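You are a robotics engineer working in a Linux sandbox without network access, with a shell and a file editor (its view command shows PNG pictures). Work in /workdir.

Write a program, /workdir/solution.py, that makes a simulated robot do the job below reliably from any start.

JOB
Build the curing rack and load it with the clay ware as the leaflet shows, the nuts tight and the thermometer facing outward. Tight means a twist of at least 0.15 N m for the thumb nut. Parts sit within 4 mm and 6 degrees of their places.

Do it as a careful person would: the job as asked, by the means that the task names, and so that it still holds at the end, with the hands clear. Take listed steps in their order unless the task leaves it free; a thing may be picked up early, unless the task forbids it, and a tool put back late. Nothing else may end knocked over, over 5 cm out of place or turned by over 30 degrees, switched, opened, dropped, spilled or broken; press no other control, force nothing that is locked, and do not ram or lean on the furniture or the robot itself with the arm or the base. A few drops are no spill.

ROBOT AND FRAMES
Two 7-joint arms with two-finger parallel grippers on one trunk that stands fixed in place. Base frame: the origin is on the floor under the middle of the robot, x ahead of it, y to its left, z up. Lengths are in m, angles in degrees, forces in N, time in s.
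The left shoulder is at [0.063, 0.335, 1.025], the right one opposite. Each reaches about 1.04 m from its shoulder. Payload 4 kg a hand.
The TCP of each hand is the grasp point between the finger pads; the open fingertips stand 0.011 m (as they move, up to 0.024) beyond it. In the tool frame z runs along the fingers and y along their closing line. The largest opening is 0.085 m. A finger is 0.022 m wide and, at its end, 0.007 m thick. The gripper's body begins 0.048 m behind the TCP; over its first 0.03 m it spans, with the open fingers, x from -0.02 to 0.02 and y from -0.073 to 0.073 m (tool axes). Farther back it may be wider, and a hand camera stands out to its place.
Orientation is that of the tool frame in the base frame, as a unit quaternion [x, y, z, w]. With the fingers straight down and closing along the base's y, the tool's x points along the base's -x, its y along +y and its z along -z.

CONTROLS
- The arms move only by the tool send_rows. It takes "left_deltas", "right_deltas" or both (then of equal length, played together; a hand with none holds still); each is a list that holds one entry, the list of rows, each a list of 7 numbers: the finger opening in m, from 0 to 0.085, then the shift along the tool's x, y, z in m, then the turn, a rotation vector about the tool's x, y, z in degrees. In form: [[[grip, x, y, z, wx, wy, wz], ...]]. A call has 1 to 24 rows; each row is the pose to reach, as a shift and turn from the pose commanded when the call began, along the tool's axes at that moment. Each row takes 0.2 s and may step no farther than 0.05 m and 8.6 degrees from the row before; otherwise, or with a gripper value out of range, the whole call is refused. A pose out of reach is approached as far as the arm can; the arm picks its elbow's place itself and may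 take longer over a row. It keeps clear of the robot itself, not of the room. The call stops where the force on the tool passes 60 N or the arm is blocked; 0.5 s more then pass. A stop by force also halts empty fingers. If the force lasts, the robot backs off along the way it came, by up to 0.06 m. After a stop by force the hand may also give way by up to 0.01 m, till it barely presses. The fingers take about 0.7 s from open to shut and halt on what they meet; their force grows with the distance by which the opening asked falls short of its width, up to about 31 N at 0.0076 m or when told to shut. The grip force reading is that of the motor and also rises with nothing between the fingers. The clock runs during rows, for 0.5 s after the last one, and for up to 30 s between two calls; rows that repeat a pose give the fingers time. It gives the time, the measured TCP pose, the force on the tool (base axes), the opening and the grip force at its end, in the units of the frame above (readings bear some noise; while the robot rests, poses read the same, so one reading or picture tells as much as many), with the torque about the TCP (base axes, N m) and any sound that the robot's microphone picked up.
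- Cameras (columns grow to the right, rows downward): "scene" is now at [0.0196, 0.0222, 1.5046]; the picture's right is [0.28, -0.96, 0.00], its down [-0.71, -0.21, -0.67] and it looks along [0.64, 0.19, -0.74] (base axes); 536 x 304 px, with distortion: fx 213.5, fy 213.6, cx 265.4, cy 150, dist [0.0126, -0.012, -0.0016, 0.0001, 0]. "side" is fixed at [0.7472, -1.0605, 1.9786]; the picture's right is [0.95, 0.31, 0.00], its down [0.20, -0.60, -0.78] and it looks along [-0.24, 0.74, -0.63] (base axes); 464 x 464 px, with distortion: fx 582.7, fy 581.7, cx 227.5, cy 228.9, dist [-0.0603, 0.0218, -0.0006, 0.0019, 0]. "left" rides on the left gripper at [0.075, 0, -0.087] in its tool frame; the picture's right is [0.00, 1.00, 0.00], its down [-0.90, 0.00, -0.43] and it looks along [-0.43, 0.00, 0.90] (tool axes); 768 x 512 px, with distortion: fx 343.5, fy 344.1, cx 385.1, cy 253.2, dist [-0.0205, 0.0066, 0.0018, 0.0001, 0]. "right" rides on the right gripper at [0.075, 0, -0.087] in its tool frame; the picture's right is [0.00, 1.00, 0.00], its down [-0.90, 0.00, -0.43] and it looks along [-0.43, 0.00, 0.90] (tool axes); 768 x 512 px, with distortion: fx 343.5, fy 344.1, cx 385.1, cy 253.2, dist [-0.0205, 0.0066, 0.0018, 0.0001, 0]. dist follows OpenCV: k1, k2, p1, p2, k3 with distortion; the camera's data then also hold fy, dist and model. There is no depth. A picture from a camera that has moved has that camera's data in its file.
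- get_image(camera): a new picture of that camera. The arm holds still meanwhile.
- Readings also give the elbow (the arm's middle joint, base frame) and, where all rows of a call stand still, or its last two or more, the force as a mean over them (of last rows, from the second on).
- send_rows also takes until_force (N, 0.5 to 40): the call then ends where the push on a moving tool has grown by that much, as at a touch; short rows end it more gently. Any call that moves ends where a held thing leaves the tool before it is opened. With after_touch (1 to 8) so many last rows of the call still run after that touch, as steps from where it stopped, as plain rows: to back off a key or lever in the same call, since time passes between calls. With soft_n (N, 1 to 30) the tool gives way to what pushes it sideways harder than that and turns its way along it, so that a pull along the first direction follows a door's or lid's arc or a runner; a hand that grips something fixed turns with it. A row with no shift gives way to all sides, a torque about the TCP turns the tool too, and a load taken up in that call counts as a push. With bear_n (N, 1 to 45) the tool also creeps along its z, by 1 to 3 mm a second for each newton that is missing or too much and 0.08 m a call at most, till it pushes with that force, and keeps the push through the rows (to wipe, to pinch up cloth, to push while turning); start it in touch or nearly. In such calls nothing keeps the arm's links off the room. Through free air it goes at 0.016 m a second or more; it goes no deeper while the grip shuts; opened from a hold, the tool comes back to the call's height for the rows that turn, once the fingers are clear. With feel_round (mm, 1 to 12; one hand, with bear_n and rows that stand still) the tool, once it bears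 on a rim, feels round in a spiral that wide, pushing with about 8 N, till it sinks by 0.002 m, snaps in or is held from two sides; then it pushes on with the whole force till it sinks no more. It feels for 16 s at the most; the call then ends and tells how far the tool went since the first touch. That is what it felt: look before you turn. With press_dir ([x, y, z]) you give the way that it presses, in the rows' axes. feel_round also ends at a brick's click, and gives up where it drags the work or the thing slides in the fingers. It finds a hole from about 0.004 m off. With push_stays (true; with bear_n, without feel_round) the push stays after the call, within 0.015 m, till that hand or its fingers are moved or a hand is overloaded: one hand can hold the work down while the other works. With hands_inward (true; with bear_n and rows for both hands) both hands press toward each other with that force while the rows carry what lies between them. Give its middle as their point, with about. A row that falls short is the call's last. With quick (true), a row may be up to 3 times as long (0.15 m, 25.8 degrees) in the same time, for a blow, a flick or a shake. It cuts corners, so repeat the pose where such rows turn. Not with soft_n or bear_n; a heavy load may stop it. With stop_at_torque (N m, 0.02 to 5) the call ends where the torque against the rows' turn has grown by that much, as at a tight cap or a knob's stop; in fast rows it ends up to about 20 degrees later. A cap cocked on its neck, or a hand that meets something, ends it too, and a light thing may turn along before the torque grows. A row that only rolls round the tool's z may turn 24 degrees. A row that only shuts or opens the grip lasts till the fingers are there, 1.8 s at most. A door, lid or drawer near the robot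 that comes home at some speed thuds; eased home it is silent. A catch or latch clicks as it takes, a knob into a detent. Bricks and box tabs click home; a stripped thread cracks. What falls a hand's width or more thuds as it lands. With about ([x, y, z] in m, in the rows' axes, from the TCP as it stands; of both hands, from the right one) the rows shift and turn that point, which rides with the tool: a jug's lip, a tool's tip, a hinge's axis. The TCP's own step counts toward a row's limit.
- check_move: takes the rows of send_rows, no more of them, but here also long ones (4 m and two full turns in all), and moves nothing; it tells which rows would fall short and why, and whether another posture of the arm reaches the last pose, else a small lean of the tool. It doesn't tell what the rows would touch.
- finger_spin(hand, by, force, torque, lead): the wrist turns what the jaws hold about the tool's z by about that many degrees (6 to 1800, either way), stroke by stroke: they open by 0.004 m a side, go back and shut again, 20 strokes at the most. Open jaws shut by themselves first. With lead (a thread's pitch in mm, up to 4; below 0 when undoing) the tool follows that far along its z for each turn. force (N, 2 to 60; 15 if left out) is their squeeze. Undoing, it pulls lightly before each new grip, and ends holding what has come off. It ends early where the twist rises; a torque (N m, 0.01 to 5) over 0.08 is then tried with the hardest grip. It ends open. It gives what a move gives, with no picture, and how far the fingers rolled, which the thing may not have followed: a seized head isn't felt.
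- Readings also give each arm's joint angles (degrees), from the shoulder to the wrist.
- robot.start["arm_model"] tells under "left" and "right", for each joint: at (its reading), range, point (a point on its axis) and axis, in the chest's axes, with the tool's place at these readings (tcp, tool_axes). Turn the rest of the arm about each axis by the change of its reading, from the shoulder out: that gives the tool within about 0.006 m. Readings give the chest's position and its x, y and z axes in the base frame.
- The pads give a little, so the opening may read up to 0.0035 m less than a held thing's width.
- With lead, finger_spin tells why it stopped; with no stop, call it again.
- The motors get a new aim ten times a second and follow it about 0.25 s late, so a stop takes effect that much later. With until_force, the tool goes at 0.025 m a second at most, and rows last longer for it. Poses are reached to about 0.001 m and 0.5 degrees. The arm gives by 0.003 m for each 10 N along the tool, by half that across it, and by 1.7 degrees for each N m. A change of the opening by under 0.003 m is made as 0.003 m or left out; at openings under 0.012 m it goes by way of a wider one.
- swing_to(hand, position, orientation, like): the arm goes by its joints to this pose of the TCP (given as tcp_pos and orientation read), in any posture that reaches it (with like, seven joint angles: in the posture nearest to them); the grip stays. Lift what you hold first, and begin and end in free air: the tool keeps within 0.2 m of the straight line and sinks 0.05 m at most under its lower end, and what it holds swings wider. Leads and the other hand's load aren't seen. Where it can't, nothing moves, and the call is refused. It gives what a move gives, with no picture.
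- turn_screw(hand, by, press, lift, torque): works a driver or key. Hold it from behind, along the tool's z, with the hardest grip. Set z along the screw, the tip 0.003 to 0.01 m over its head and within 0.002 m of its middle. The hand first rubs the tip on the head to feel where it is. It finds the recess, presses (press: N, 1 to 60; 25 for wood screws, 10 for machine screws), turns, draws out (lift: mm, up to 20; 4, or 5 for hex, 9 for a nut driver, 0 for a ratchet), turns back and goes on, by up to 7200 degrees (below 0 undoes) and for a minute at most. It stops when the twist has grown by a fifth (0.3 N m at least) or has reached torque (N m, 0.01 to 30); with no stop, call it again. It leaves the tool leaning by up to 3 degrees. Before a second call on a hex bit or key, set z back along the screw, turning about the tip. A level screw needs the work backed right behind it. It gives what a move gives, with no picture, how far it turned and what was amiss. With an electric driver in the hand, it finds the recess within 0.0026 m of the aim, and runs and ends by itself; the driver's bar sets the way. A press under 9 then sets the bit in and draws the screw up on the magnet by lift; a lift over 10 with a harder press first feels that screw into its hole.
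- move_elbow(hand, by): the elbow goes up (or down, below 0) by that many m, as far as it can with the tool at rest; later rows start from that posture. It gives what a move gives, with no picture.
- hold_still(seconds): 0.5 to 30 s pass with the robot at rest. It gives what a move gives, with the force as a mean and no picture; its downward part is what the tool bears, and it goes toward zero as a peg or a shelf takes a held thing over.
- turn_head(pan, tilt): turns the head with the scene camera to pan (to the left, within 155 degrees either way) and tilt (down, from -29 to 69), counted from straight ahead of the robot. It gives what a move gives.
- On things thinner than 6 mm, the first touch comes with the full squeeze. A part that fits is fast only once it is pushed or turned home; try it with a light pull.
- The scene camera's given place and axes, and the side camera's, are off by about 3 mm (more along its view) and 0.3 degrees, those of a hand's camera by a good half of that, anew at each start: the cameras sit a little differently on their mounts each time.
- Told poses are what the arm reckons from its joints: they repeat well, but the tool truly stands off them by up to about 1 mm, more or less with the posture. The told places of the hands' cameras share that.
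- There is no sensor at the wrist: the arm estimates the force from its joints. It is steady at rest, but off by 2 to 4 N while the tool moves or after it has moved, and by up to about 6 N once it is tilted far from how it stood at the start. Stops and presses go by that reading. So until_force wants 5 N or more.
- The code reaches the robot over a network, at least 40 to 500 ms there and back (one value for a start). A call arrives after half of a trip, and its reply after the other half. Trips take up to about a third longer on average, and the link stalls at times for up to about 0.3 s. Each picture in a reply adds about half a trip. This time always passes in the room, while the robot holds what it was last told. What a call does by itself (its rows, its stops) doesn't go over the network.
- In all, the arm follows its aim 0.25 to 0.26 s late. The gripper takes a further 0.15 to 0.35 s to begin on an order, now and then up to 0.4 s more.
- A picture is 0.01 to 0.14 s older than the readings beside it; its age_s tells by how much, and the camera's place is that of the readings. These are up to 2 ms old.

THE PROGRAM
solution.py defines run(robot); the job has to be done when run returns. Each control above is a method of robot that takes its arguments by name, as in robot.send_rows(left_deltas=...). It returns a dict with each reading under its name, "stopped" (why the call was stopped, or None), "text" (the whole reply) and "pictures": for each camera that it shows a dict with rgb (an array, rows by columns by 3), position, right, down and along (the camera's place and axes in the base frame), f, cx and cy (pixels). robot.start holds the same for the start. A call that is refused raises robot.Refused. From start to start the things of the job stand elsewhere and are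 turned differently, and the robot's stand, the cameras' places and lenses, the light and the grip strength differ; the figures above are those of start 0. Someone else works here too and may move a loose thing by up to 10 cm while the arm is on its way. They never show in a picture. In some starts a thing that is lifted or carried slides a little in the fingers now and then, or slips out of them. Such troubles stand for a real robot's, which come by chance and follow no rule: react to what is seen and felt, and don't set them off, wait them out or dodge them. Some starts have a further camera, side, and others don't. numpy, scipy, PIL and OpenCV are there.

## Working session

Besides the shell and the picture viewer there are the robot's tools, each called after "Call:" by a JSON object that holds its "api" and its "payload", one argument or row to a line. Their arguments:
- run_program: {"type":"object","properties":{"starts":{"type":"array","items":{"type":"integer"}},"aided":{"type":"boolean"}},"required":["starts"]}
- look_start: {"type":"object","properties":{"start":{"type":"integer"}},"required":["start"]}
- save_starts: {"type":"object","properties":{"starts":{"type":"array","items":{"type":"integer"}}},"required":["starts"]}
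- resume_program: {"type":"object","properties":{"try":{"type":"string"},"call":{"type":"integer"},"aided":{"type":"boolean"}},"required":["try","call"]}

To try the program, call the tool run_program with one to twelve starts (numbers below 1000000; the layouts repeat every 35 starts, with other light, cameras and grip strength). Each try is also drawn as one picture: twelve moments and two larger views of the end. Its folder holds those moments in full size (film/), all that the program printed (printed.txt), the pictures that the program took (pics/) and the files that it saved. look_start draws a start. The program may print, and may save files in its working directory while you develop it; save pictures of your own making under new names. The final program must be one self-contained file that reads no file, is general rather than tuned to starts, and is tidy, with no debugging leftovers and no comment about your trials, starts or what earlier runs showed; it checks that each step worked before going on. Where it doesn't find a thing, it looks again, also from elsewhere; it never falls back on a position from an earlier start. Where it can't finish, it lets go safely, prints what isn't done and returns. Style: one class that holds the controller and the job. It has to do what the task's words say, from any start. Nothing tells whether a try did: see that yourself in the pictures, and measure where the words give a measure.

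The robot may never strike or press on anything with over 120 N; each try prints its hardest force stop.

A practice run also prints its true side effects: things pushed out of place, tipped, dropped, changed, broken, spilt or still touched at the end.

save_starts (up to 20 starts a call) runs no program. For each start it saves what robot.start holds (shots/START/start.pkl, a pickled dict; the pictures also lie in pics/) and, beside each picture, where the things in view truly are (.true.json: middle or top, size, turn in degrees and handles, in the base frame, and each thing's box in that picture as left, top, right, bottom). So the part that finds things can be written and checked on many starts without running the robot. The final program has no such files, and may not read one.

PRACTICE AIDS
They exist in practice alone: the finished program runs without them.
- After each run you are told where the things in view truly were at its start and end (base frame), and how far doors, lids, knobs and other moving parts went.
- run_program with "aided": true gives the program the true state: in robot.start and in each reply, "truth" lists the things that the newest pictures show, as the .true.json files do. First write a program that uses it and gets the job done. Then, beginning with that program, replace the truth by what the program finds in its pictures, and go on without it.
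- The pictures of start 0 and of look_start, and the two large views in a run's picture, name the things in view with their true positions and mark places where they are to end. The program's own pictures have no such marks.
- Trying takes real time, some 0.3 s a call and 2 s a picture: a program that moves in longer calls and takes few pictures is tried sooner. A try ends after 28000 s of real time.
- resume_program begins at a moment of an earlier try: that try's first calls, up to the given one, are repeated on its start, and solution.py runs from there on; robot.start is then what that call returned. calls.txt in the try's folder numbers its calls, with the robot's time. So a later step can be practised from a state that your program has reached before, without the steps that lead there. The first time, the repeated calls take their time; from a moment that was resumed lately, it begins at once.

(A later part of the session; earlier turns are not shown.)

```bash
cd /workdir/runs; cut -c1-175 020_start14/log.txt | head -120
```

```text
    5.3 c1     order hand=left ->None  z1.2186 F[1.1, -1.3, 0.0] w0.0853
   13.3 c2     order hand=right ->None  z1.2195 F[-1.1, 0.8, 0.7] w0.0853
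   34.2 c14   survey leaflet(0.7628,-0.0234,1.0466 y-0.1 t0.0) pan(0.5357,0.0142,0.9286 y83.9 t0.0) deck(0.6150,0.3033,0.9393 y2.6 t0.0) thermometer(0.7287,-0.4660,0.9579 y-86
   34.2 c14    pick pot(0.4875,-0.3167,0.9551 y0.0 t0.0) right
   56.1 c16     examine v7 pot(0.4871,-0.3178,0.9555 y0.0 t0.0) err[0.1,1.2,0.5 T0] q2.22 s1.00
   60.5 c18     order until_fo=8.0 ->None  z0.9573 F[-1.6, -0.2, 1.7] w0.0853
   62.0 c20     order until_fo=8.0 ->None  z0.9573 F[-1.3, -0.4, 1.2] w0.0853
   65.8 c23     lift v9 e[-0.3  0.3 -0.2] w0.0723 F30.1
   69.9 c25    measure_load v10 pot(0.5448,0.0987,0.9721 y68.9 t0.1) err[0.8,1.7,0.1 T0] q2.09/2.09 in[0.5 0.2 1.7]
   69.9 c25    measure_seat v10 pan(0.5352,0.0139,0.9285 y83.5 t0.0) err[-0.8,1.9,-0.5 y-0.5 T0] q1.95
   71.9 c27    measure_load v11 pot(0.5451,0.0970,0.9577 y68.8 t0.0) err[0.1,1.0,0.7 T0] q2.05/2.15 in[0.3 0.2 1.7]
   71.9 c27    measure_seat v11 pan(0.5352,0.0136,0.9285 y83.5 t0.0) err[-0.8,1.6,-0.5 y-0.5 T0] q1.97
   74.2 c28    order until_fo=6.0 -> the force on the tool changed by as much as was a  z0.9517 F[-3.4, 1.0, 0.2] w0.0723
   77.8 c31    measure_seat v12 pan(0.5352,0.0139,0.9282 y83.6 t0.0) err[-0.8,1.9,-0.8 y-0.4 T0] q2.06
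   77.8 c31    examine v12 pot(0.5440,0.0971,0.9495 y68.8 t0.0) err[-0.0,1.1,0.5 T0] q2.15 s1.00
   77.8 c31   fill SEATED pot  cpu 20
   77.8 c31    pick pot(0.5913,-0.2451,0.9553 y0.0 t0.0) right
   82.0 c33     examine v13 pot(0.5911,-0.2464,0.9510 y-1.4 t18.9) err[1.1,1.6,0.0 T17] q1.86 s1.00
   82.0 c33   fill open pot  cpu 20
   82.0 c33    pick pot(0.5911,-0.2464,0.9510 y-1.4 t18.9) right
   84.7 c35     examine v14 pot(0.5901,-0.2477,0.9455 y-1.4 t0.0) err[0.1,0.3,-5.5 T17] q1.53 s1.00
   89.3 c37     order until_fo=8.0 ->None  z0.9478 F[-1.3, 0.2, 0.8] w0.0853
   90.8 c39     order until_fo=8.0 ->None  z0.9476 F[-1.5, 0.9, 0.0] w0.0853
   94.6 c42     lift v16 e[ 0.3 -0.6 -0.3] w0.072 F30.1
   97.8 c44    measure_load v17 pot(0.5364,0.0150,0.9731 y-6.3 t0.1) err[-0.6,0.0,-4.9 T18] q1.22/1.31 in[0.6 0.4 1.6]
   97.8 c44    measure_seat v17 pan(0.5356,0.0139,0.9284 y83.6 t0.0) err[-0.4,1.9,-0.6 y-0.4 T0] q1.65
   99.8 c46    measure_load v18 pot(0.5360,0.0137,0.9572 y-6.8 t0.1) err[0.0,-0.3,-4.8 T18] q1.31/1.39 in[0.8 0.6 1.4]
   99.8 c46    measure_seat v18 pan(0.5354,0.0145,0.9287 y83.5 t0.0) err[-0.6,2.5,-0.3 y-0.5 T0] q1.52
  102.0 c47    order until_fo=6.0 -> the force on the tool changed by as much as was a  z0.952 F[-2.3, -0.4, 1.3] w0.0715
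  105.6 c50    measure_seat v19 pan(0.5356,0.0142,0.9283 y83.7 t0.0) err[-0.4,2.2,-0.7 y-0.3 T0] q1.87
  105.6 c50    examine v19 pot(0.5338,0.0090,0.9486 y-6.7 t0.0) err[-3.2,1.0,-4.4 T9] q1.58 s1.00
  105.6 c50   fill open pot  cpu 22
  105.6 c50    pick pot(0.5338,0.0090,0.9486 y-6.7 t0.0) left
  120.4 c55     examine v20 pot(0.5356,0.0100,0.9510 y-6.7 t0.0) err[-1.4,2.0,-2.0 T9] q1.78 s1.00
  124.8 c57     order until_fo=8.0 ->None  z0.953 F[-2.0, -1.4, 2.1] w0.0853
  126.2 c59     order until_fo=8.0 ->None  z0.9533 F[-0.4, -0.9, 1.6] w0.0853
  129.9 c62     lift v22 e[-0.3 -0.1  0.2] w0.072 F29.5
  131.2 c64    measure_load v23 pot(0.5352,0.0142,0.9737 y-6.7 t0.3) err[-0.8,1.2,-2.3 T9] q1.72/1.90 in[-0.8  0.1  2.1]
  131.2 c64    measure_seat v23 pan(0.5351,0.0135,0.9275 y83.8 t0.0) err[-0.9,1.5,-1.5 y-0.2 T0] q1.66
  133.2 c66    measure_load v24 pot(0.5353,0.0136,0.9564 y-6.2 t0.3) err[-0.7,0.6,-1.6 T9] q1.50/1.74 in[-0.2  0.2  2.1]
  133.2 c66    measure_seat v24 pan(0.5347,0.0137,0.9276 y83.8 t0.0) err[-1.3,1.7,-1.4 y-0.2 T0] q1.56
  135.3 c67    order until_fo=6.0 -> the force on the tool changed by as much as was a  z0.9515 F[-0.7, -0.7, -0.2] w0.072
  138.9 c70    measure_seat v25 pan(0.5350,0.0136,0.9276 y83.8 t0.0) err[-1.0,1.6,-1.4 y-0.2 T0] q1.65
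  138.9 c70    examine v25 pot(0.5357,0.0119,0.9488 y-6.1 t0.0) err[-0.3,1.9,-0.2 T0] q2.01 s1.00
  138.9 c70   fill SEATED pot  cpu 24
  138.9 c70    pick pot(0.6956,-0.3075,0.9551 y0.0 t0.0) right
  152.8 c74     examine v26 pot(0.6948,-0.3081,0.9555 y0.0 t0.0) err[0.8,1.9,0.5 T0] q2.15 s1.00
  157.0 c76     order until_fo=8.0 ->None  z0.958 F[-1.8, 0.0, 0.5] w0.0848
  158.6 c78     order until_fo=8.0 ->None  z0.9563 F[-1.4, 0.6, 0.8] w0.0848
  162.2 c81     lift v28 e[-0.1  0.2 -0.7] w0.0723 F30.4
  167.6 c83    measure_load v29 pot(0.5257,-0.0700,0.9729 y98.7 t0.5) err[0.7,2.0,-0.1 T0] q1.97/2.07 in[0.4 0.1 1.2]
  167.6 c83    measure_seat v29 pan(0.5356,0.0140,0.9281 y83.6 t0.0) err[-0.4,2.0,-0.9 y-0.4 T0] q1.60
  169.6 c85    measure_load v30 pot(0.5264,-0.0690,0.9568 y98.7 t0.1) err[0.4,1.0,-0.2 T0] q2.06/2.06 in[0.  0.2 1.4]
  169.6 c85    measure_seat v30 pan(0.5355,0.0145,0.9285 y83.6 t0.0) err[-0.5,2.5,-0.5 y-0.4 T0] q1.62
  171.7 c86    order until_fo=6.0 -> the force on the tool changed by as much as was a  z0.951 F[-1.4, 0.0, 1.7] w0.072
  175.1 c89    measure_seat v31 pan(0.5355,0.0141,0.9281 y83.6 t0.0) err[-0.5,2.1,-0.9 y-0.4 T0] q1.80
  175.1 c89    examine v31 pot(0.5260,-0.0693,0.9485 y98.6 t0.0) err[0.0,0.7,-0.5 T0] q1.95 s1.00
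  175.1 c89   fill SEATED pot  cpu 26
  175.1 c89    pick post(0.4948,0.4230,0.9792 y3.1 t0.0) left
  185.8 c93     examine v32 post(0.4946,0.4231,0.9791 y4.0 t0.0) err[-0.4,1.1,0.1 y2.0 T0] q1.81 s1.00
  190.6 c95     order until_fo=8.0 ->None  z0.9964 F[-0.7, -0.3, 1.5] w0.0403
  194.1 c98     lift v33 e[0.4 0.7 0.4] w0.014 F29.2
  199.5 c100   measure_load v34 post(0.5815,-0.1240,1.0165 y-6.4 t0.3) err[0.5,1.0,-0.5 y0.6 T0] q1.77/1.84 in[-1.6 -0.4 18.1]
  199.5 c100   measure_seat v34 pan(0.5351,0.0137,0.9276 y83.8 t0.0) err[-0.9,1.7,-1.4 y-0.2 T0] q2.05
  201.5 c102   measure_load v35 post(0.5837,-0.1244,0.9992 y-6.5 t0.7) err[0.7,1.6,0.2 y0.5 T1] q1.74/1.74 in[-1.4 -0.2 18.2]
  201.5 c102   measure_seat v35 pan(0.5351,0.0138,0.9275 y83.8 t0.0) err[-0.9,1.8,-1.5 y-0.2 T0] q1.97
  203.5 c104   measure_load v36 post(0.5831,-0.1243,0.9985 y-6.5 t0.5) err[0.1,0.7,-0.5 y0.5 T0] q1.75/1.79 in[-1.7 -0.1 18.1]
  203.5 c104   measure_seat v36 pan(0.5348,0.0138,0.9271 y83.8 t0.0) err[-1.2,1.8,-1.9 y-0.2 T0] q1.87
  205.4 c106   measure_load v37 post(0.5838,-0.1243,0.9988 y-6.0 t0.4) err[0.8,0.7,-0.2 y0.0 T0] q1.74/1.74 in[-1.4 -0.1 18.2]
  205.4 c106   measure_seat v37 pan(0.5351,0.0137,0.9275 y83.8 t0.0) err[-0.9,1.7,-1.5 y-0.2 T0] q1.90
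  207.4 c108   measure_load v38 post(0.5838,-0.1243,0.9987 y-6.0 t0.4) err[0.8,0.7,-0.3 y0.0 T0] q1.72/1.76 in[-1.4 -0.  18.2]
  207.4 c108   measure_seat v38 pan(0.5351,0.0137,0.9275 y83.8 t0.0) err[-0.9,1.7,-1.5 y-0.2 T0] q1.89
  211.6 c110   order until_fo=6.0 ->None  z0.9903 F[0.1, -1.9, 6.0] w0.014
  215.9 c113   measure_seat v39 pan(0.5349,0.0138,0.9280 y83.8 t0.0) err[-1.1,1.8,-1.0 y-0.2 T0] q2.01
  215.9 c113   examine v39 post(0.5834,-0.1244,0.9726 y-1.5 t0.0) err[0.4,1.6,-0.4 y4.5 T0] q1.46 s0.84
  215.9 c113  fill SEATED post  cpu 29
  215.9 c113   pick post(0.5635,0.4250,0.9793 y3.2 t0.0) left
  221.6 c115    examine v40 post(0.5646,0.4262,0.9792 y5.0 t0.0) err[-0.4,1.2,0.2 y3.0 T0] q1.77 s1.00
  226.4 c117    order until_fo=8.0 ->None  z0.997 F[-0.7, -2.7, 1.1] w0.04
  227.9 c119    order until_fo=8.0 ->None  z0.9971 F[-0.7, -0.9, 1.2] w0.04
  231.4 c122    lift v42 e[-0.7  0.1  0.4] w0.014 F30.3
  236.8 c124   measure_load v43 post(0.4548,-0.1090,1.0181 y-6.2 t0.2) err[-0.2,1.0,0.1 y-0.2 T0] q1.42/1.59 in[-1.9  0.  18.6]
  236.8 c124   measure_seat v43 pan(0.5350,0.0140,0.9277 y83.7 t0.0) err[-1.0,2.0,-1.3 y-0.3 T0] q2.14
  239.0 c126   measure_load v44 post(0.4587,-0.1107,0.9994 y-6.3 t0.4) err[-0.3,1.3,-0.6 y-0.3 T0] q1.43/1.45 in[-1.5  0.2 18.8]
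  239.0 c126   measure_seat v44 pan(0.5349,0.0141,0.9283 y83.8 t0.0) err[-1.1,2.1,-0.7 y-0.2 T0] q2.17
  241.0 c128   measure_load v45 post(0.4587,-0.1108,0.9994 y-6.3 t0.5) err[-0.3,1.2,-0.6 y-0.3 T0] q1.42/1.42 in[-1.6  0.3 18.8]
  241.0 c128   measure_seat v45 pan(0.5347,0.0140,0.9278 y83.7 t0.0) err[-1.3,2.0,-1.2 y-0.3 T0] q2.12
  243.0 c130   measure_load v46 post(0.4569,-0.1106,0.9998 y-6.6 t0.5) err[-0.1,0.4,-0.2 y-0.6 T0] q1.46/1.46 in[-1.9  0.3 18.7]
  243.0 c130   measure_seat v46 pan(0.5351,0.0140,0.9281 y83.7 t0.0) err[-0.9,2.0,-0.9 y-0.3 T0] q2.14
  245.0 c132   measure_load v47 post(0.4578,-0.1097,0.9996 y-6.1 t0.2) err[-0.2,1.3,-0.4 y-0.1 T0] q1.49/1.49 in[-2.   0.2 18.6]
  245.0 c132   measure_seat v47 pan(0.5346,0.0139,0.9277 y83.8 t0.0) err[-1.4,1.9,-1.3 y-0.2 T0] q2.10
  249.2 c134   order until_fo=6.0 -> the force on the tool changed by as much as was a  z0.9911 F[-0.5, -1.8, 1.4] w0.014
  253.1 c137   measure_seat v48 pan(0.5350,0.0138,0.9279 y83.7 t0.0) err[-1.0,1.8,-1.1 y-0.3 T0] q2.03
  253.1 c137   examine v48 post(0.4585,-0.1109,0.9723 y-13.8 t0.0) err[-0.5,1.1,-0.7 y-7.8 T0] q1.39 s0.80
  253.1 c137  fill open post  cpu 32
  253.1 c137   pick post(0.4585,-0.1109,0.9723 y-13.8 t0.0) right
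  266.4 c141    examine v49 post(0.4583,-0.1103,0.9724 y-14.3 t0.0) err[-0.7,1.7,-0.6 y-8.3 T0] q1.28 s0.83
  271.1 c143    order until_fo=8.0 ->None  z0.9901 F[-0.9, 0.4, 1.2] w0.04
  272.6 c145    order until_fo=8.0 ->None  z0.9915 F[-1.2, 1.2, 0.3] w0.04
  276.4 c148    lift v51 e[ 0.  -0.3  0.5] w0.0143 F29.7
  277.7 c150   measure_load v52 SLID post(0.4576,-0.1098,1.0166 y-7.7 t13.6) err[-2.4,2.2,0.6 y1.3 T10] q0.34/1.35 in[-1.7 -0.3 18.8]
  277.7 c150   measure_seat v52 pan(0.5232,0.0080,0.9293 y83.3 t0.0) err[-10.8,0.0,-23.7 y2.3 T12] q1.00
  280.0 c152   measure_load v53 SLID post(0.4462,-0.1151,1.0015 y-5.9 t7.2) err[0.2,0.9,0.5 y0.1 T7] q0.49/1.78 in[-1.  -0.1 21.4]
  280.0 c152   measure_seat v53 pan(0.5195,0.0081,0.9283 y81.7 t0.0) err[0.5,2.1,-0.7 y-0.3 T0] q1.92
  282.1 c154   measure_load v54 post(0.4384,-0.1134,0.9965 y-8.7 t0.4) err[0.4,1.6,0.5 y0.3 T1] q1.64/1.65 in[-0.8  0.  21.5]
  282.1 c154   measure_seat v54 pan(0.5196,0.0084,0.9287 y81.8 t0.0) err[0.6,2.4,-0.3 y-0.2 T0] q2.08
  284.1 c156   measure_load v55 post(0.4378,-0.1132,1.0003 y-8.2 t0.5) err[-0.2,0.8,0.3 y0.8 T0] q1.69/1.72 in[-1.1  0.  21.3]
  284.1 c156   measure_seat v55 pan(0.5194,0.0081,0.9286 y81.7 t0.0) err[0.4,2.1,-0.4 y-0.3 T0] q2.01
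  286.1 c158   measure_load v56 post(0.4385,-0.1131,1.0003 y-8.2 t0.5) err[0.5,0.9,0.3 y-0.2 T0] q1.73/1.78 in[-0.8 -0.  21.5]
  286.1 c158   measure_seat v56 pan(0.5197,0.0083,0.9288 y81.7 t0.0) err[0.7,2.3,-0.2 y-0.3 T0] q1.97
  290.2 c160   order until_fo=6.0 -> the force on the tool changed by as much as was a  z0.9941 F[-1.4, 0.5, 2.3] w0.014
  294.2 c163   measure_seat v57 pan(0.5199,0.0085,0.9289 y81.7 t0.0) err[0.9,2.5,-0.1 y-0.3 T0] q1.91
  294.2 c163   examine v57 post(0.4381,-0.1145,0.9733 y-9.3 t0.0) err[0.1,0.5,0.3 y-1.3 T0] q1.27 s0.85
  294.2 c163  fill SEATED post  cpu 34
  294.2 c163   pick post(0.6335,0.4297,0.9792 y5.4 t0.0) left
  304.6 c166    examine v58 post(0.6344,0.4291,0.9792 y4.5 t0.0) err[-0.6,1.1,0.2 y2.5 T0] q1.76 s1.00
  309.4 c168    order until_fo=8.0 ->None  z0.9968 F[-0.3, -2.4, 0.3] w0.04
  310.9 c170    order until_fo=8.0 ->None  z0.9973 F[0.1, -0.9, -1.3] w0.04
  314.6 c173    lift v60 e[-0.2 -0.5  0.4] w0.014 F30.2
  317.7 c175   measure_load v61 post(0.6019,0.1298,1.0166 y-8.2 t0.3) err[-0.1,0.8,0.6 y-0.2 T0] q1.22/1.35 in[-1.4  0.1 18.5]
```

```bash
cd /workdir/runs; sed -n '121,$p' 020_start14/log.txt | grep -v "measure_seat.*T0\]" | cut -c1-165 | head -70; cat 020_start14/printed.txt
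```

```text
  319.7 c177   measure_load v62 post(0.6001,0.1304,0.9997 y-8.3 t0.2) err[0.1,1.4,0.7 y-0.3 T0] q1.27/1.34 in[-1.5 -0.4 18.6]
  321.8 c179   measure_load v63 post(0.6002,0.1291,0.9987 y-7.9 t0.7) err[0.2,0.1,-0.3 y0.1 T1] q1.10/1.22 in[-1.2  0.1 18.7]
  323.8 c181   measure_load v64 post(0.6002,0.1290,0.9989 y-7.9 t0.7) err[0.2,1.0,-0.1 y0.1 T0] q1.07/1.14 in[-0.9  0.1 19. ]
  325.8 c183   measure_load v65 post(0.5998,0.1305,0.9993 y-7.9 t0.7) err[-0.2,1.5,0.3 y0.1 T1] q1.21/1.21 in[-1.5 -0.5 18.6]
  330.1 c185   order until_fo=6.0 -> the force on the tool changed by as much as was a  z0.9915 F[0.5, -2.2, 1.5] w0.014
  333.9 c188   examine v66 post(0.5995,0.1289,0.9727 y-0.0 t0.0) err[-1.5,0.9,-0.3 y8.0 T0] q1.27 s0.80
  333.9 c188  fill open post  cpu 38
  333.9 c188   pick post(0.5995,0.1289,0.9727 y-0.0 t0.0) left
  336.1 c190    examine v67 post(0.5996,0.1296,0.9727 y-8.1 t0.0) err[-1.4,1.6,-0.3 y-0.1 T0] q1.50 s0.80
  340.8 c192    order until_fo=8.0 ->None  z0.9905 F[-1.4, -0.4, 1.3] w0.04
  344.3 c195    lift v68 e[0.1 0.6 0.3] w0.014 F29.9
  345.6 c197   measure_load v69 SLID post(0.6009,0.1298,1.0133 y-8.5 t4.1) err[0.9,0.8,-3.7 y0.5 T0] q1.13/1.41 in[-0.5 -0.2 21.6]
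  347.9 c199   measure_load v70 post(0.6002,0.1295,0.9987 y-8.0 t0.5) err[1.2,0.5,-3.3 y-0.0 T4] q1.45/1.49 in[-0.1 -0.2 22. ]
  349.9 c201   measure_load v71 post(0.6002,0.1295,0.9988 y-8.0 t0.5) err[1.2,0.5,-3.2 y-0.0 T4] q1.41/1.45 in[-0.1 -0.2 22. ]
  352.1 c203   measure_load v72 post(0.5985,0.1297,0.9995 y-8.0 t1.1) err[-0.5,1.7,-3.5 y0.0 T5] q1.24/1.33 in[-0.7 -0.4 21.7]
  354.1 c205   measure_load v73 post(0.6004,0.1294,0.9994 y-8.0 t0.6) err[0.4,1.4,-3.6 y0.0 T4] q1.31/1.34 in[-0.2 -0.4 21.7]
  357.6 c207   order until_fo=6.0 -> the force on the tool changed by as much as was a  z1.0147 F[-0.3, -0.5, 0.5] w0.014
  368.7 c208   order bear_n=10 feel_rou=3 -> it sank and bears again, or is held from two side  z1.003 F[0.3, -1.2, 1.6] w0.014
  372.7 c211   examine v74 post(0.5993,0.1289,0.9721 y-15.1 t0.0) err[-1.7,0.9,-0.9 y-7.1 T0] q1.35 s0.80
  372.7 c211  fill open post  cpu 41
  372.7 c211   pick post(0.5993,0.1289,0.9721 y-15.1 t0.0) left
  374.9 c213    examine v75 post(0.5993,0.1293,0.9721 y-4.7 t0.0) err[-1.7,1.3,-0.9 y3.3 T0] q1.34 s0.80
  379.9 c215    order until_fo=8.0 ->None  z0.9906 F[-0.8, -0.2, 1.7] w0.04
  381.4 c217    order until_fo=8.0 ->None  z0.9903 F[0.4, -1.0, 1.3] w0.04
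  384.9 c220    lift v77 e[-0.4 -0.3  0.7] w0.014 F29.3
  386.2 c222   measure_load v78 post(0.5984,0.1302,1.0164 y-8.2 t0.7) err[-1.6,1.2,-1.6 y0.8 T1] q1.28/1.35 in[-1.6 -0.1 18.6]
  388.2 c224   measure_load v79 post(0.5997,0.1293,0.9985 y-8.1 t0.1) err[-1.3,1.3,-2.5 y0.9 T0] q1.32/1.32 in[-1.8 -0.  18.8]
  391.2 c225   order until_fo=6.0 -> the force on the tool changed by as much as was a  z0.9892 F[0.3, 0.4, 2.1] w0.014
  395.0 c228   examine v80 post(0.5994,0.1292,0.9727 y-5.1 t0.0) err[-1.6,1.2,-0.3 y3.9 T0] q1.27 s0.83
  395.0 c228  fill SEATED post  cpu 43
  395.0 c228   pick post(0.7035,0.4327,0.9792 y-0.5 t0.0) left
  399.0 c230    examine v81 post(0.7039,0.4324,0.9791 y2.2 t0.0) err[-1.1,1.4,0.1 y0.2 T0] q1.83 s1.00
  403.8 c232    order until_fo=8.0 ->None  z0.9965 F[0.0, 0.1, 0.2] w0.04
  405.2 c234    order until_fo=8.0 ->None  z0.9967 F[-0.1, -0.6, 0.2] w0.04
  408.9 c237    lift v83 e[0.2 0.  0.9] w0.014 F29.6
  412.6 c239   measure_load v84 post(0.4750,0.1463,1.0155 y-7.7 t0.3) err[0.0,0.3,0.5 y0.3 T0] q1.60/1.63 in[-2.   0.1 18.6]
  414.7 c241   measure_load v85 post(0.4755,0.1476,0.9994 y-8.2 t0.4) err[-0.5,0.6,0.4 y-0.2 T0] q1.62/1.67 in[-1.7  0.2 18.7]
  416.8 c243   measure_load v86 post(0.4752,0.1473,0.9987 y-8.2 t0.3) err[0.2,0.3,-0.3 y-0.2 T0] q1.57/1.57 in[-1.5  0.1 18.8]
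  418.9 c245   measure_load v87 post(0.4756,0.1476,0.9989 y-8.2 t0.5) err[0.6,0.6,-0.1 y-0.2 T0] q1.56/1.60 in[-1.4 -0.  18.9]
  420.9 c247   measure_load v88 post(0.4753,0.1474,0.9997 y-8.2 t0.3) err[0.3,0.4,-0.3 y-0.2 T0] q1.65/1.65 in[-1.5 -0.  18.9]
  424.2 c249   order until_fo=6.0 -> the force on the tool changed by as much as was a  z1.0149 F[-1.0, -0.5, 0.7] w0.014
  428.4 c250   order bear_n=10 feel_rou=3 -> it sank and bears again, or is held from two side  z0.9909 F[0.2, -1.5, 1.5] w0.014
  432.2 c253   examine v89 post(0.4750,0.1469,0.9723 y-17.7 t0.0) err[-1.0,0.9,-0.7 y-9.7 T0] q1.50 s0.84
  432.2 c253  fill open post  cpu 46
  432.2 c253   pick post(0.4750,0.1469,0.9723 y-17.7 t0.0) left
  434.8 c255    examine v90 post(0.4752,0.1470,0.9723 y-12.3 t0.0) err[-0.8,1.0,-0.7 y-4.3 T0] q1.45 s0.81
  439.6 c257    order until_fo=8.0 ->None  z0.9902 F[-0.7, -1.3, 1.9] w0.04
  443.1 c260    lift v91 e[-0.1  0.9 -0.1] w0.0151 F29.5
  444.4 c262   measure_load v92 SLID post(0.4740,0.1470,1.0143 y-9.1 t6.8) err[-0.0,-0.0,-1.7 y-1.1 T9] q0.30/0.96 in[-1.6  0.4 21.1]
  444.4 c262   measure_seat v92 NOT pan(0.5188,0.0080,0.9288 y81.8 t0.0) err[8.8,-3.0,-23.2 y-0.2 T11] q0.85
  444.4 c262   seek pan(0.5188,0.0080,0.9288 y81.8 t0.0)
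  447.6 c263    order  -> the held thing left the tool thud z1.2189 F[0.4, -1.2, 1.5] w0.0
  447.6 c263   !! seek RuntimeError('the post is not in the fingers as it should be')
  447.6 c263  recover
  453.4 c266   examine v93 NOT post(0.4668,0.1714,1.1978 y-9.1 t5.2) err[-56.2,-35.6,197.8 y-14.1 T6] q0.60 s1.00
  453.4 c266   seek post(0.4668,0.1714,1.1978 y-9.1 t5.2)
  477.9 c275   pick post(0.3960,0.1702,0.9792 y3.0 t0.0) left
  489.7 c278    examine v98 NOT post(0.3960,0.1702,0.9792 y3.0 t0.0) err[-2.0,-23.8,-20.8 y-2.0 T7] q0.43 s1.00
  489.7 c278    seek post(0.3960,0.1702,0.9792 y3.0 t0.0)
  515.6 c287  fill open post  cpu 74
  515.6 c287   pick post(0.3962,0.1699,0.9792 y0.6 t0.0) left
  527.4 c290    examine v103 NOT post(0.3962,0.1699,0.9792 y0.6 t0.0) err[-1.8,-24.1,-20.8 y-4.4 T7] q0.43 s1.00
  527.4 c290    seek post(0.3962,0.1699,0.9792 y0.6 t0.0)
  552.2 c299  fill open post  cpu 88
  552.2 c299   pick post(0.3963,0.1700,0.9792 y1.5 t0.0) left
  564.5 c302    examine v108 NOT post(0.3963,0.1700,0.9792 y1.5 t0.0) err[-1.7,-24.0,-20.8 y-3.5 T7] q0.44 s1.00
  564.5 c302    seek post(0.3963,0.1700,0.9792 y1.5 t0.0)
  580.3 c308  fill open post  cpu 98
  580.3 c308   pick post(0.3964,0.1701,0.9792 y2.7 t0.0) left
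  588.1 c310    examine v112 NOT post(0.3964,0.1701,0.9792 y2.7 t0.0) err[-1.6,-23.9,-20.8 y-2.3 T7] q0.49 s1.00
trying again: the post is not in the fingers as it should be
not done: a post is not in its place
end 629.9 pics 117 cpu 100
```

```bash
cd /workdir/runs; grep -n "fill\|!!" 020_start0/log.txt | cut -c1-200; cat 020_start0/printed.txt | cut -c1-250;  cut -c1-170 020_start0/log.txt | sed -n '4,60p'
```

```text
15:   81.1 c31   fill SEATED pot  cpu 19
39:  123.1 c63   !! fill RuntimeError("the pot doesn't go into its seat")
57:  164.8 c91   fill SEATED pot  cpu 24
69:  194.4 c108  fill SEATED pot  cpu 26
85:  230.5 c129  fill open post  cpu 28
100:  251.9 c148  fill open post  cpu 30
114:  271.8 c165  fill open post  cpu 32
128:  292.5 c182  fill open post  cpu 34
146:  318.2 c204  fill open post  cpu 37
164:  344.4 c225  fill open post  cpu 40
177:  364.1 c242  fill open post  cpu 42
193:  391.2 c261  fill SEATED post  cpu 45
212:  420.5 c284  fill SEATED post  cpu 48
230:  451.2 c308  fill SEATED post  cpu 50
243:  478.6 c325  fill SEATED post  cpu 52
250:  497.8 c335  !! fill RuntimeError('the deck is not in the fingers as it should be')
266:  541.5 c364  fill SEATED deck  cpu 58
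275:  570.0 c380  fill open nut  cpu 59
319:  740.3 c455    !! order Refused('row 1 steps farther than a row can; nothing moved')
327:  766.4 c468    !! order Refused('it found no way there; nothing moved')
330:  768.4 c470    !! order Refused('it found no way there; nothing moved')
trying again: the pot doesn't go into its seat
trying again: the deck is not in the fingers as it should be
trying again: row 1 steps farther than a row can; nothing moved
trying again: it found no way there; nothing moved
not done: it found no way there; nothing moved
end 783.5 pics 150 cpu 67
   35.1 c14    pick pot(0.4839,-0.0838,0.9550 y0.0 t0.0) left
   63.7 c18     examine v7 pot(0.4847,-0.0839,0.9553 y0.0 t0.0) err[0.7,0.1,0.3 T0] q2.22 s1.00
   67.6 c20     order until_fo=8.0 ->None  z0.9569 F[0.8, 1.1, 0.2] w0.0851
   70.7 c23     lift v8 e[-0.4  0.7  0.1] w0.0707 F30.7
   74.1 c25    measure_load v9 pot(0.5343,0.2448,0.9744 y39.5 t0.2) err[1.3,-0.2,0.4 T0] q1.81/2.03 in[-0.4 -0.   1.9]
   74.1 c25    measure_seat v9 pan(0.4667,0.1924,0.9280 y39.4 t0.0) err[0.7,0.4,-1.0 y-0.6 T0] q1.89
   75.9 c27    measure_load v10 pot(0.5310,0.2457,0.9571 y39.4 t0.1) err[1.0,-0.3,0.1 T0] q1.86/1.90 in[-0.5 -0.1  1.6]
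   75.9 c27    measure_seat v10 pan(0.4666,0.1921,0.9278 y39.5 t0.0) err[0.6,0.1,-1.2 y-0.5 T0] q1.95
   77.8 c28    order until_fo=6.0 -> the force on the tool changed by as much as was a  z0.9509 F[-1.1, -1.7, -0.4] w0.0707
   81.1 c31    measure_seat v11 pan(0.4667,0.1922,0.9281 y39.5 t0.0) err[0.7,0.2,-0.9 y-0.5 T0] q2.03
   81.1 c31    examine v11 pot(0.5299,0.2456,0.9489 y39.4 t0.0) err[0.9,-0.4,-0.1 T0] q2.06 s1.00
   81.1 c31   fill SEATED pot  cpu 19
   81.1 c31    pick pot(0.6022,-0.1284,0.9552 y0.0 t0.0) right
   92.7 c35     examine v12 pot(0.6021,-0.1291,0.9556 y0.0 t0.0) err[-0.9,-1.1,0.6 T0] q2.20 s1.00
   96.7 c37     order until_fo=8.0 ->None  z0.9566 F[-0.4, -0.4, 1.0] w0.0851
   97.8 c39     order until_fo=8.0 ->None  z0.9578 F[-0.4, -0.7, 0.5] w0.0851
  101.1 c42     lift v14 e[-0.1 -0.   0.2] w0.0703 F30.5
  104.5 c44    measure_load v15 pot(0.4669,0.1922,0.9731 y9.4 t0.2) err[-0.1,0.2,2.1 T2] q1.86/1.92 in[ 0.2 -0.1  2.2]
  104.5 c44    measure_seat v15 pan(0.4654,0.1919,0.9279 y39.5 t0.0) err[-0.6,-0.1,-1.1 y-0.5 T0] q1.65
  106.1 c46    measure_load v16 pot(0.4655,0.1914,0.9547 y9.4 t0.5) err[-0.5,-0.6,0.7 T3] q1.81/1.94 in[-0.2  0.1  3.1]
  106.1 c46    measure_seat v16 pan(0.4654,0.1914,0.9280 y39.6 t0.0) err[-0.6,-0.6,-1.0 y-0.4 T0] q1.61
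  107.9 c47    order until_fo=6.0 -> the force on the tool changed by as much as was a  z0.9547 F[-0.4, -0.7, 1.1] w0.07
  109.0 c48    order until_fo=6.0 -> the force on the tool changed by as much as was a  z0.9545 F[-0.1, -1.0, 1.1] w0.07
  111.3 c51    measure_load v17 pot(0.4656,0.1913,0.9734 y9.9 t0.3) err[-0.4,-0.7,1.4 T2] q1.90/1.95 in[ 0.  -0.1  2.5]
  111.3 c51    measure_seat v17 pan(0.4655,0.1916,0.9279 y39.5 t0.0) err[-0.5,-0.4,-1.1 y-0.5 T0] q1.68
  112.9 c53    measure_load v18 pot(0.4650,0.1915,0.9555 y9.4 t0.1) err[-0.0,-0.5,0.5 T2] q1.93/1.97 in[-0.1  0.1  2.9]
  112.9 c53    measure_seat v18 pan(0.4652,0.1915,0.9279 y39.6 t0.0) err[-0.8,-0.5,-1.1 y-0.4 T0] q1.59
  114.5 c54    order until_fo=6.0 -> the force on the tool changed by as much as was a  z0.9541 F[-0.9, -0.9, 1.1] w0.07
  115.6 c55    order until_fo=6.0 -> the force on the tool changed by as much as was a  z0.954 F[-0.9, -0.6, 1.1] w0.07
  117.7 c58    measure_load v19 pot(0.4648,0.1909,0.9739 y9.8 t0.3) err[-0.2,-0.1,0.9 T2] q1.72/1.92 in[ 0.2 -0.1  2.3]
  117.7 c58    measure_seat v19 pan(0.4655,0.1918,0.9278 y39.4 t0.0) err[-0.5,-0.2,-1.2 y-0.6 T0] q1.67
  119.3 c60    measure_load v20 pot(0.4656,0.1916,0.9558 y9.4 t0.2) err[-0.4,-0.4,0.8 T2] q1.86/1.90 in[-0.1  0.1  2.9]
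  119.3 c60    measure_seat v20 pan(0.4660,0.1921,0.9278 y39.4 t0.0) err[-0.0,0.1,-1.2 y-0.6 T0] q1.60
  121.0 c61    order until_fo=6.0 -> the force on the tool changed by as much as was a  z0.9542 F[0.1, 0.2, 0.8] w0.07
  122.1 c62    order until_fo=6.0 -> the force on the tool changed by as much as was a  z0.9541 F[0.2, 0.2, 1.0] w0.07
  123.1 c63   !! fill RuntimeError("the pot doesn't go into its seat")
  123.1 c63   recover
  123.1 c63    set_down
  126.3 c65     measure_load v21 pot(0.3306,-0.0012,0.9647 y-0.0 t0.1) err[-0.4,-1.2,0.7 T2] q2.06/2.13 in[0.  0.  2.6]
  128.9 c67     order until_fo=6.0 -> the force on the tool changed by as much as was a  z0.9498 F[0.0, -1.6, 1.6] w0.07
  132.5 c69    pick pot(0.3298,0.0001,0.9473 y0.3 t0.4) left
  145.9 c74     examine v22 pot(0.3299,0.0004,0.9450 y0.3 t0.0) err[0.9,0.4,0.0 T0] q2.22 s1.00
  149.8 c76     order until_fo=8.0 ->None  z0.9471 F[-0.9, 1.2, -0.7] w0.0847
  150.9 c78     order until_fo=8.0 ->None  z0.9461 F[-0.6, 1.5, -0.3] w0.0847
  152.0 c80     order until_fo=8.0 ->None  z0.9462 F[0.2, 1.7, -0.3] w0.0847
  155.4 c83     lift v25 e[ 0.4 -0.3 -0.3] w0.07 F30.8
  158.2 c85    measure_load v26 pot(0.4674,0.1908,0.9732 y39.5 t0.4) err[1.4,-0.2,-0.8 T0] q1.81/1.93 in[0.4 0.  1.8]
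  158.2 c85    measure_seat v26 pan(0.4668,0.1921,0.9278 y39.6 t0.0) err[0.8,0.1,-1.2 y-0.4 T0] q1.62
  159.8 c87    measure_load v27 pot(0.4652,0.1926,0.9562 y39.5 t0.3) err[1.2,-0.4,-0.8 T0] q1.85/1.88 in[0.1 0.2 1.8]
  159.8 c87    measure_seat v27 pan(0.4667,0.1921,0.9278 y39.6 t0.0) err[0.7,0.1,-1.2 y-0.4 T0] q1.55
  161.6 c88    order until_fo=6.0 -> the force on the tool changed by as much as was a  z0.9506 F[-1.2, 1.7, 2.4] w0.07
  164.8 c91    measure_seat v28 pan(0.4669,0.1920,0.9279 y39.6 t0.0) err[0.9,-0.0,-1.1 y-0.4 T0] q1.77
  164.8 c91    examine v28 pot(0.4658,0.1922,0.9486 y39.4 t0.0) err[0.8,-0.8,-0.4 T0] q2.06 s1.00
  164.8 c91   fill SEATED pot  cpu 24
  164.8 c91    pick pot(0.7062,-0.1299,0.9550 y0.0 t0.0) right
  176.7 c95     examine v29 pot(0.7061,-0.1303,0.9558 y0.0 t0.0) err[0.1,-0.3,0.8 T0] q2.37 s1.00
  180.4 c97     order until_fo=8.0 ->None  z0.9572 F[-0.2, -1.5, 0.6] w0.0851
```

```bash
cd /workdir/runs; cut -c1-170 020_start0/log.txt | sed -n '70,100p;244,332p' | grep -v "measure_seat.*T0\]"
```

```text
  194.4 c108   pick post(0.4648,0.6148,0.9793 y4.0 t0.0) left
  207.7 c112    examine v34 post(0.4643,0.6146,0.9793 y4.1 t0.0) err[0.3,-0.4,0.3 y2.1 T0] q1.62 s1.00
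  212.0 c114    order until_fo=8.0 ->None  z0.9977 F[0.8, 1.1, 0.0] w0.0399
  215.2 c117    lift v35 e[-0.2 -0.6  0.4] w0.014 F31.2
  219.0 c119   measure_load v36 post(0.6084,0.2263,1.0172 y-50.2 t0.2) err[0.4,0.3,0.2 y-0.2 T0] q1.07/1.28 in[ 0.  -0.1 18.7]
  220.7 c121   measure_load v37 post(0.6091,0.2285,1.0001 y-50.6 t0.2) err[1.1,0.5,0.1 y0.4 T0] q1.19/1.20 in[-0.  -0.2 18.8]
  222.4 c123   measure_load v38 post(0.6091,0.2285,1.0001 y-50.6 t0.2) err[1.1,0.5,0.1 y0.4 T0] q1.26/1.26 in[-0.1 -0.2 18.8]
  224.1 c125   measure_load v39 post(0.6083,0.2280,0.9995 y-50.2 t0.2) err[0.3,-0.0,0.5 y-0.2 T0] q1.17/1.17 in[-0.  -0.2 18.8]
  226.8 c126   order until_fo=6.0 -> the force on the tool changed by as much as was a  z0.9917 F[0.1, 1.4, -0.3] w0.014
  230.5 c129   examine v40 post(0.6079,0.2276,0.9735 y-43.6 t0.0) err[-0.1,-0.4,0.5 y6.4 T0] q1.41 s0.81
  230.5 c129  fill open post  cpu 28
  230.5 c129   pick post(0.6079,0.2276,0.9735 y-43.6 t0.0) left
  232.4 c131    examine v41 post(0.6085,0.2279,0.9735 y-53.7 t0.0) err[0.5,-0.1,0.5 y-3.7 T0] q1.60 s0.80
  236.9 c133    order until_fo=8.0 ->None  z0.9913 F[-1.3, 0.8, -0.8] w0.0399
  238.0 c135    order until_fo=8.0 ->None  z0.9917 F[-1.8, -0.1, -0.4] w0.0399
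  241.0 c138    lift v43 e[-0.1  0.4  0.7] w0.014 F31.1
  242.2 c140   measure_load v44 post(0.6096,0.2274,1.0183 y-50.4 t0.4) err[0.6,-0.6,0.3 y-0.4 T0] q1.45/1.45 in[-1.1  0.1 19. ]
  243.8 c142   measure_load v45 post(0.6082,0.2273,0.9999 y-50.4 t0.5) err[0.2,0.3,-0.1 y-0.4 T1] q1.41/1.42 in[-1.1 -0.  18.9]
  245.5 c144   measure_load v46 post(0.6091,0.2272,0.9995 y-50.4 t0.3) err[0.1,0.2,-0.5 y-0.4 T0] q1.29/1.29 in[-1.2 -0.  18.9]
  248.2 c145   order until_fo=6.0 -> the force on the tool changed by as much as was a  z0.9914 F[-0.7, 0.7, 1.8] w0.014
  251.9 c148   examine v47 post(0.6080,0.2275,0.9734 y-41.4 t0.0) err[-0.0,-0.5,0.4 y8.6 T0] q1.45 s0.80
  251.9 c148  fill open post  cpu 30
  483.5 c327   pick deck(0.5844,0.4946,0.9408 y2.0 t0.0) left
  488.2 c329    examine v114 deck(0.5842,0.4941,0.9408 y2.1 t0.0) err[0.2,0.1,-0.2 y0.1 T0] q2.09 s0.94
  492.7 c331    order until_fo=8.0 ->None  z0.9488 F[-1.2, 2.3, -1.7] w0.0665
  496.1 c334    lift v115 e[-0.6 -0.   0.3] w0.0522 F30.7
  497.8 c335   order  -> the held thing left the tool thud z1.0878 F[-1.0, 1.4, -0.1] w0.0
  497.8 c335  !! fill RuntimeError('the deck is not in the fingers as it should be')
  497.8 c335  recover
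  501.5 c338   examine v116 NOT deck(0.5793,0.4826,1.0794 y3.3 t0.2) err[6.3,-10.4,138.4 y1.3 T0] q0.49 s0.89
  501.5 c338   seek deck(0.5793,0.4826,1.0794 y3.3 t0.2)
  509.5 c341    order hand=left ->None  z1.2993 F[0.8, 0.3, -1.2] w0.0661
  515.7 c345   pick deck(0.5732,0.4936,0.9409 y2.1 t0.0) left
  520.3 c347    examine v119 deck(0.5734,0.4934,0.9409 y2.1 t0.0) err[0.4,0.4,-0.1 y0.1 T0] q2.11 s0.94
  524.6 c349    order until_fo=8.0 ->None  z0.9492 F[0.4, 1.4, -0.3] w0.0661
  525.8 c351    order until_fo=8.0 ->None  z0.9486 F[0.3, 1.2, 0.6] w0.0661
  529.1 c354    lift v121 e[-0.2  0.4  0.1] w0.0522 F30.6
  533.1 c356   measure_load v122 deck(0.4752,0.1782,1.0645 y36.7 t0.1) err[0.2,-0.8,-0.5 y-0.3 T0] q1.98/1.98 in[-0.1  0.1  8.7]
  534.7 c358   measure_load v123 deck(0.4749,0.1795,1.0467 y36.8 t0.3) err[0.9,-0.5,-0.3 y-0.2 T0] q1.99/2.00 in[-0.1  0.1  8.7]
  536.1 c360   measure_load v124 deck(0.4740,0.1789,1.0467 y36.8 t0.1) err[1.0,-0.1,-0.3 y-0.2 T0] q1.98/1.98 in[-0.1  0.1  8.7]
  538.2 c361   order until_fo=6.0 -> the force on the tool changed by as much as was a  z1.0383 F[1.1, 1.7, -3.9] w0.0522
  541.5 c364   examine v125 deck(0.4748,0.1791,1.0296 y36.8 t0.0) err[0.8,0.1,-0.4 y-0.2 T0] q1.95 s0.91
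  541.5 c364  fill SEATED deck  cpu 58
  541.5 c364   pick nut(0.4859,-0.2914,0.9325 y0.0 t0.0) right
  551.7 c367    examine v126 nut(0.4855,-0.2926,0.9324 y0.0 t0.0) err[-0.5,-0.6,0.4 T0] q1.99 s1.00
  555.2 c369    order until_fo=8.0 ->None  z0.9526 F[0.3, -0.3, 1.6] w0.0385
  556.4 c371    order until_fo=8.0 ->None  z0.9525 F[0.2, -0.1, 1.7] w0.0385
  559.2 c374    lift v128 e[-0.2  0.3 -0.1] w0.0252 F31.4
  559.2 c374   set_down
  564.1 c376    measure_load v129 nut(0.3291,-0.0014,0.9422 y30.3 t0.3) err[0.1,-1.4,0.2 T0] q2.08/2.11 in[-0.2  0.  19.4]
  566.7 c378    order until_fo=6.0 -> the force on the tool changed by as much as was a  z0.9422 F[0.0, -0.5, 2.4] w0.0252
  570.0 c380  fill open nut  cpu 59
  570.0 c380   pick nut(0.3297,0.0001,0.9228 y30.2 t0.2) left
  583.8 c385    examine v130 nut(0.3307,-0.0006,0.9227 y30.2 t0.0) err[0.7,-0.6,0.7 T0] q2.05 s1.00
  587.3 c387    order until_fo=8.0 ->None  z0.9427 F[-0.2, 0.7, 0.3] w0.0385
  588.4 c389    order until_fo=8.0 ->None  z0.9425 F[-0.2, 1.4, 0.0] w0.0385
  591.2 c392    lift v132 e[ 0.6 -0.3 -0.1] w0.0252 F30.9
  599.0 c395   measure_load v133 nut(0.5428,0.3084,1.0541 y-163.2 t0.0) err[0.8,0.4,1.1 T0] q2.15/2.17 in[ 0.4  0.  19.8]
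  600.7 c397   measure_load v134 nut(0.5429,0.3085,1.0379 y-163.2 t0.0) err[0.9,0.5,0.9 T0] q2.12/2.12 in[ 0.4  0.1 19.7]
  602.4 c399   measure_load v135 nut(0.5430,0.3087,1.0368 y-163.2 t0.0) err[1.0,0.7,0.8 T0] q2.11/2.11 in[ 0.4  0.1 19.7]
  604.0 c401   measure_load v136 nut(0.5431,0.3075,1.0365 y-163.2 t0.0) err[0.1,0.5,0.5 T0] q2.09/2.10 in[ 0.4  0.1 19.8]
  605.7 c402   order until_fo=6.0 -> the force on the tool changed by as much as was a  z1.0548 F[-0.9, 0.8, -2.5] w0.0252
  622.8 c403   order bear_n=10 feel_rou=3 ->None  z1.0548 F[0.4, 0.1, 6.5] w0.0252
  625.0 c406   measure_load v137 nut(0.5446,0.3077,1.0537 y-162.8 t0.1) err[0.6,-0.3,0.7 T0] q2.21/2.21 in[ 0.4  0.  19.8]
  626.6 c408   measure_load v138 nut(0.5430,0.3094,1.0366 y-163.2 t0.1) err[1.0,0.4,0.6 T0] q2.11/2.11 in[ 0.4  0.  19.7]
  628.3 c410   measure_load v139 nut(0.5438,0.3098,1.0363 y-163.2 t0.1) err[-0.2,-0.2,1.3 T0] q2.10/2.11 in[ 0.4  0.1 19.7]
  629.8 c411   order until_fo=6.0 -> the force on the tool changed by as much as was a  z1.0548 F[0.1, 1.1, -0.2] w0.0252
  647.0 c412   order bear_n=10 feel_rou=3 ->None  z1.0548 F[2.1, 2.1, 6.8] w0.0252
  649.2 c415   measure_load v140 nut(0.5444,0.3092,1.0539 y-162.8 t0.5) err[0.4,0.2,0.9 T1] q2.16/2.18 in[ 0.3  0.  19.7]
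  650.9 c417   measure_load v141 nut(0.5413,0.3105,1.0383 y-162.8 t0.1) err[0.3,-0.5,1.3 T1] q2.13/2.13 in[ 0.4  0.  19.7]
  652.5 c419   measure_load v142 nut(0.5429,0.3089,1.0367 y-163.2 t0.3) err[0.9,-0.1,0.7 T0] q2.07/2.08 in[ 0.4  0.1 19.7]
  654.2 c421   measure_load v143 nut(0.5416,0.3094,1.0366 y-163.2 t0.3) err[0.6,0.4,0.6 T0] q2.13/2.13 in[ 0.3  0.  19.7]
  655.9 c423   measure_load v144 nut(0.5419,0.3084,1.0366 y-162.7 t0.2) err[0.9,0.4,0.6 T1] q2.12/2.13 in[ 0.4  0.1 19.7]
  657.5 c424   order until_fo=6.0 -> the force on the tool changed by as much as was a  z1.0509 F[1.0, 1.8, 0.7] w0.0252
  666.1 c425    order bear_n=5 ->None  z1.0497 F[-0.7, 0.9, 5.6] w0.0252
  674.4 c429   centre_on v145 nut(0.5421,0.3085,1.0300 y0.0 t0.0) err[0.1,-0.5,-0.0 T0] h6.3 q2.21
  677.4 c431   roll 300 made 45 Tz-0.02
  701.2 c439   roll 300 made 228 Tz0.07
  712.6 c443   roll 300 made 219 Tz-0.06
  717.8 c446   centre_on v146 nut(0.5426,0.3087,1.0277 y0.0 t0.0) err[0.6,-0.3,0.7 T0] h4.0 q2.22
  727.9 c448    order bear_n=5 ->None  z1.0472 F[-1.4, 1.4, 4.0] w0.0259
  736.4 c452   centre_on v147 nut(0.5421,0.3083,1.0274 y0.0 t0.0) err[0.1,0.3,0.4 T0] h3.7 q2.23
  738.9 c454   roll 300 made 28 Tz-0.02
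  740.3 c455    !! order Refused('row 1 steps farther than a row can; nothing moved')
  740.3 c455  recover
  740.3 c455   pick nut(0.5434,-0.2923,0.9324 y0.0 t0.0) right
  752.6 c459    examine v148 nut(0.5438,-0.2934,0.9324 y0.0 t0.0) err[-0.2,-0.4,0.4 T0] q1.94 s1.00
  756.1 c461    order until_fo=8.0 ->None  z0.9519 F[-0.6, -0.5, 2.0] w0.0385
  757.2 c463    order until_fo=8.0 ->None  z0.9518 F[-0.7, -0.7, 1.9] w0.0385
  760.1 c466    lift v150 e[-0.  -0.2 -0.3] w0.0259 F30.8
  760.1 c466   set_down
  766.4 c468    !! order Refused('it found no way there; nothing moved')
  766.4 c468  recover
  766.4 c468   set_down
  768.4 c470    !! order Refused('it found no way there; nothing moved')
  782.2 c474  order hand=right ->None  z1.2985 F[-0.5, 0.1, 0.5] w0.0259
```

```bash
cd /workdir/runs; sed -n '424,458p' 020_start0/calls.txt | cut -c1-330; grep -n "measure_seat" 020_start0/log.txt | tail -12 | cut -c1-150; grep -n -B6 -A3 "deck is not" 020_start2/log.txt | cut -c1-170
```

```text
424 657.5 s send_rows
425 666.1 s send_rows
426 668.0 s send_rows
427 673.3 s send_rows
428 673.3 s get_image
429 674.4 s send_rows
430 676.0 s send_rows
431 677.4 s send_rows
432 678.8 s send_rows
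433 680.1 s send_rows
434 681.5 s send_rows
435 687.8 s send_rows
436 689.2 s send_rows
437 694.4 s send_rows
438 696.0 s send_rows
439 701.2 s send_rows
440 702.6 s send_rows
441 706.6 s send_rows
442 708.6 s send_rows
443 712.6 s send_rows
444 714.0 s send_rows
445 717.8 s send_rows
446 717.9 s get_image
447 719.3 s send_rows
448 727.9 s send_rows
449 729.6 s send_rows
450 735.2 s send_rows
451 735.3 s get_image
452 736.4 s send_rows
453 737.7 s send_rows
454 738.9 s send_rows
455 740.3 s send_rows
456 746.0 s send_rows
457 747.4 s send_rows
458 752.6 s send_rows
282:  599.0 c395   measure_seat v133 deck(0.4752,0.1792,1.0297 y36.9 t0.0) err[1.2,0.2,-0.3 y-0.1 T0] q1.33
284:  600.7 c397   measure_seat v134 deck(0.4754,0.1786,1.0293 y36.7 t0.0) err[1.4,-0.4,-0.7 y-0.3 T0] q1.34
286:  602.4 c399   measure_seat v135 deck(0.4756,0.1784,1.0290 y36.7 t0.0) err[1.6,-0.6,-1.0 y-0.3 T0] q1.38
288:  604.0 c401   measure_seat v136 deck(0.4754,0.1783,1.0289 y36.7 t0.0) err[1.4,-0.7,-1.1 y-0.3 T0] q1.38
292:  625.0 c406   measure_seat v137 deck(0.4760,0.1799,1.0291 y36.9 t0.0) err[2.0,-1.1,-0.9 y-0.1 T0] q1.41
294:  626.6 c408   measure_seat v138 deck(0.4760,0.1796,1.0291 y36.9 t0.0) err[2.0,-1.4,-0.9 y-0.1 T0] q1.36
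296:  628.3 c410   measure_seat v139 deck(0.4757,0.1797,1.0292 y36.9 t0.0) err[1.7,-1.3,-0.8 y-0.1 T0] q1.39
300:  649.2 c415   measure_seat v140 deck(0.4745,0.1801,1.0300 y37.2 t0.0) err[0.5,0.1,-0.0 y0.2 T0] q1.36
302:  650.9 c417   measure_seat v141 deck(0.4749,0.1794,1.0296 y37.1 t0.0) err[0.9,-0.6,-0.4 y0.1 T0] q1.34
304:  652.5 c419   measure_seat v142 deck(0.4750,0.1792,1.0289 y37.2 t0.0) err[1.0,-0.8,-1.1 y0.2 T0] q1.36
306:  654.2 c421   measure_seat v143 deck(0.4749,0.1789,1.0291 y37.1 t0.0) err[0.9,-1.1,-0.9 y0.1 T0] q1.37
308:  655.9 c423   measure_seat v144 deck(0.4749,0.1788,1.0291 y37.1 t0.0) err[0.9,-1.2,-0.9 y0.1 T0] q1.37
98-  293.1 c139   measure_seat v48 pan(0.5141,0.2301,0.9292 y91.8 t0.0) err[0.1,0.1,0.2 y-0.2 T0] q1.89
99-  293.1 c139   pick deck(0.6000,0.5005,0.9404 y2.2 t0.0) left
100-  299.1 c141    examine v49 deck(0.5996,0.5000,0.9405 y2.3 t0.0) err[0.6,0.0,-0.5 y0.3 T0] q2.07 s0.93
101-  304.7 c143    order until_fo=8.0 ->None  z0.9481 F[0.6, -0.7, 1.0] w0.0663
102-  309.1 c146    lift v50 e[-0.4 -0.4 -0.5] w0.0519 F26.0
103-  311.5 c147   order  -> the held thing left the tool thud z1.0718 F[0.0, -0.5, 0.2] w0.0
104:  311.5 c147  !! fill RuntimeError('the deck is not in the fingers as it should be')
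105-  311.5 c147  recover
106-  315.8 c150   examine v51 NOT deck(0.5652,0.4998,1.0642 y2.3 t0.2) err[-36.8,-1.2,123.2 y0.3 T0] q0.45 s0.92
107-  315.8 c150   seek deck(0.5652,0.4998,1.0642 y2.3 t0.2)
```

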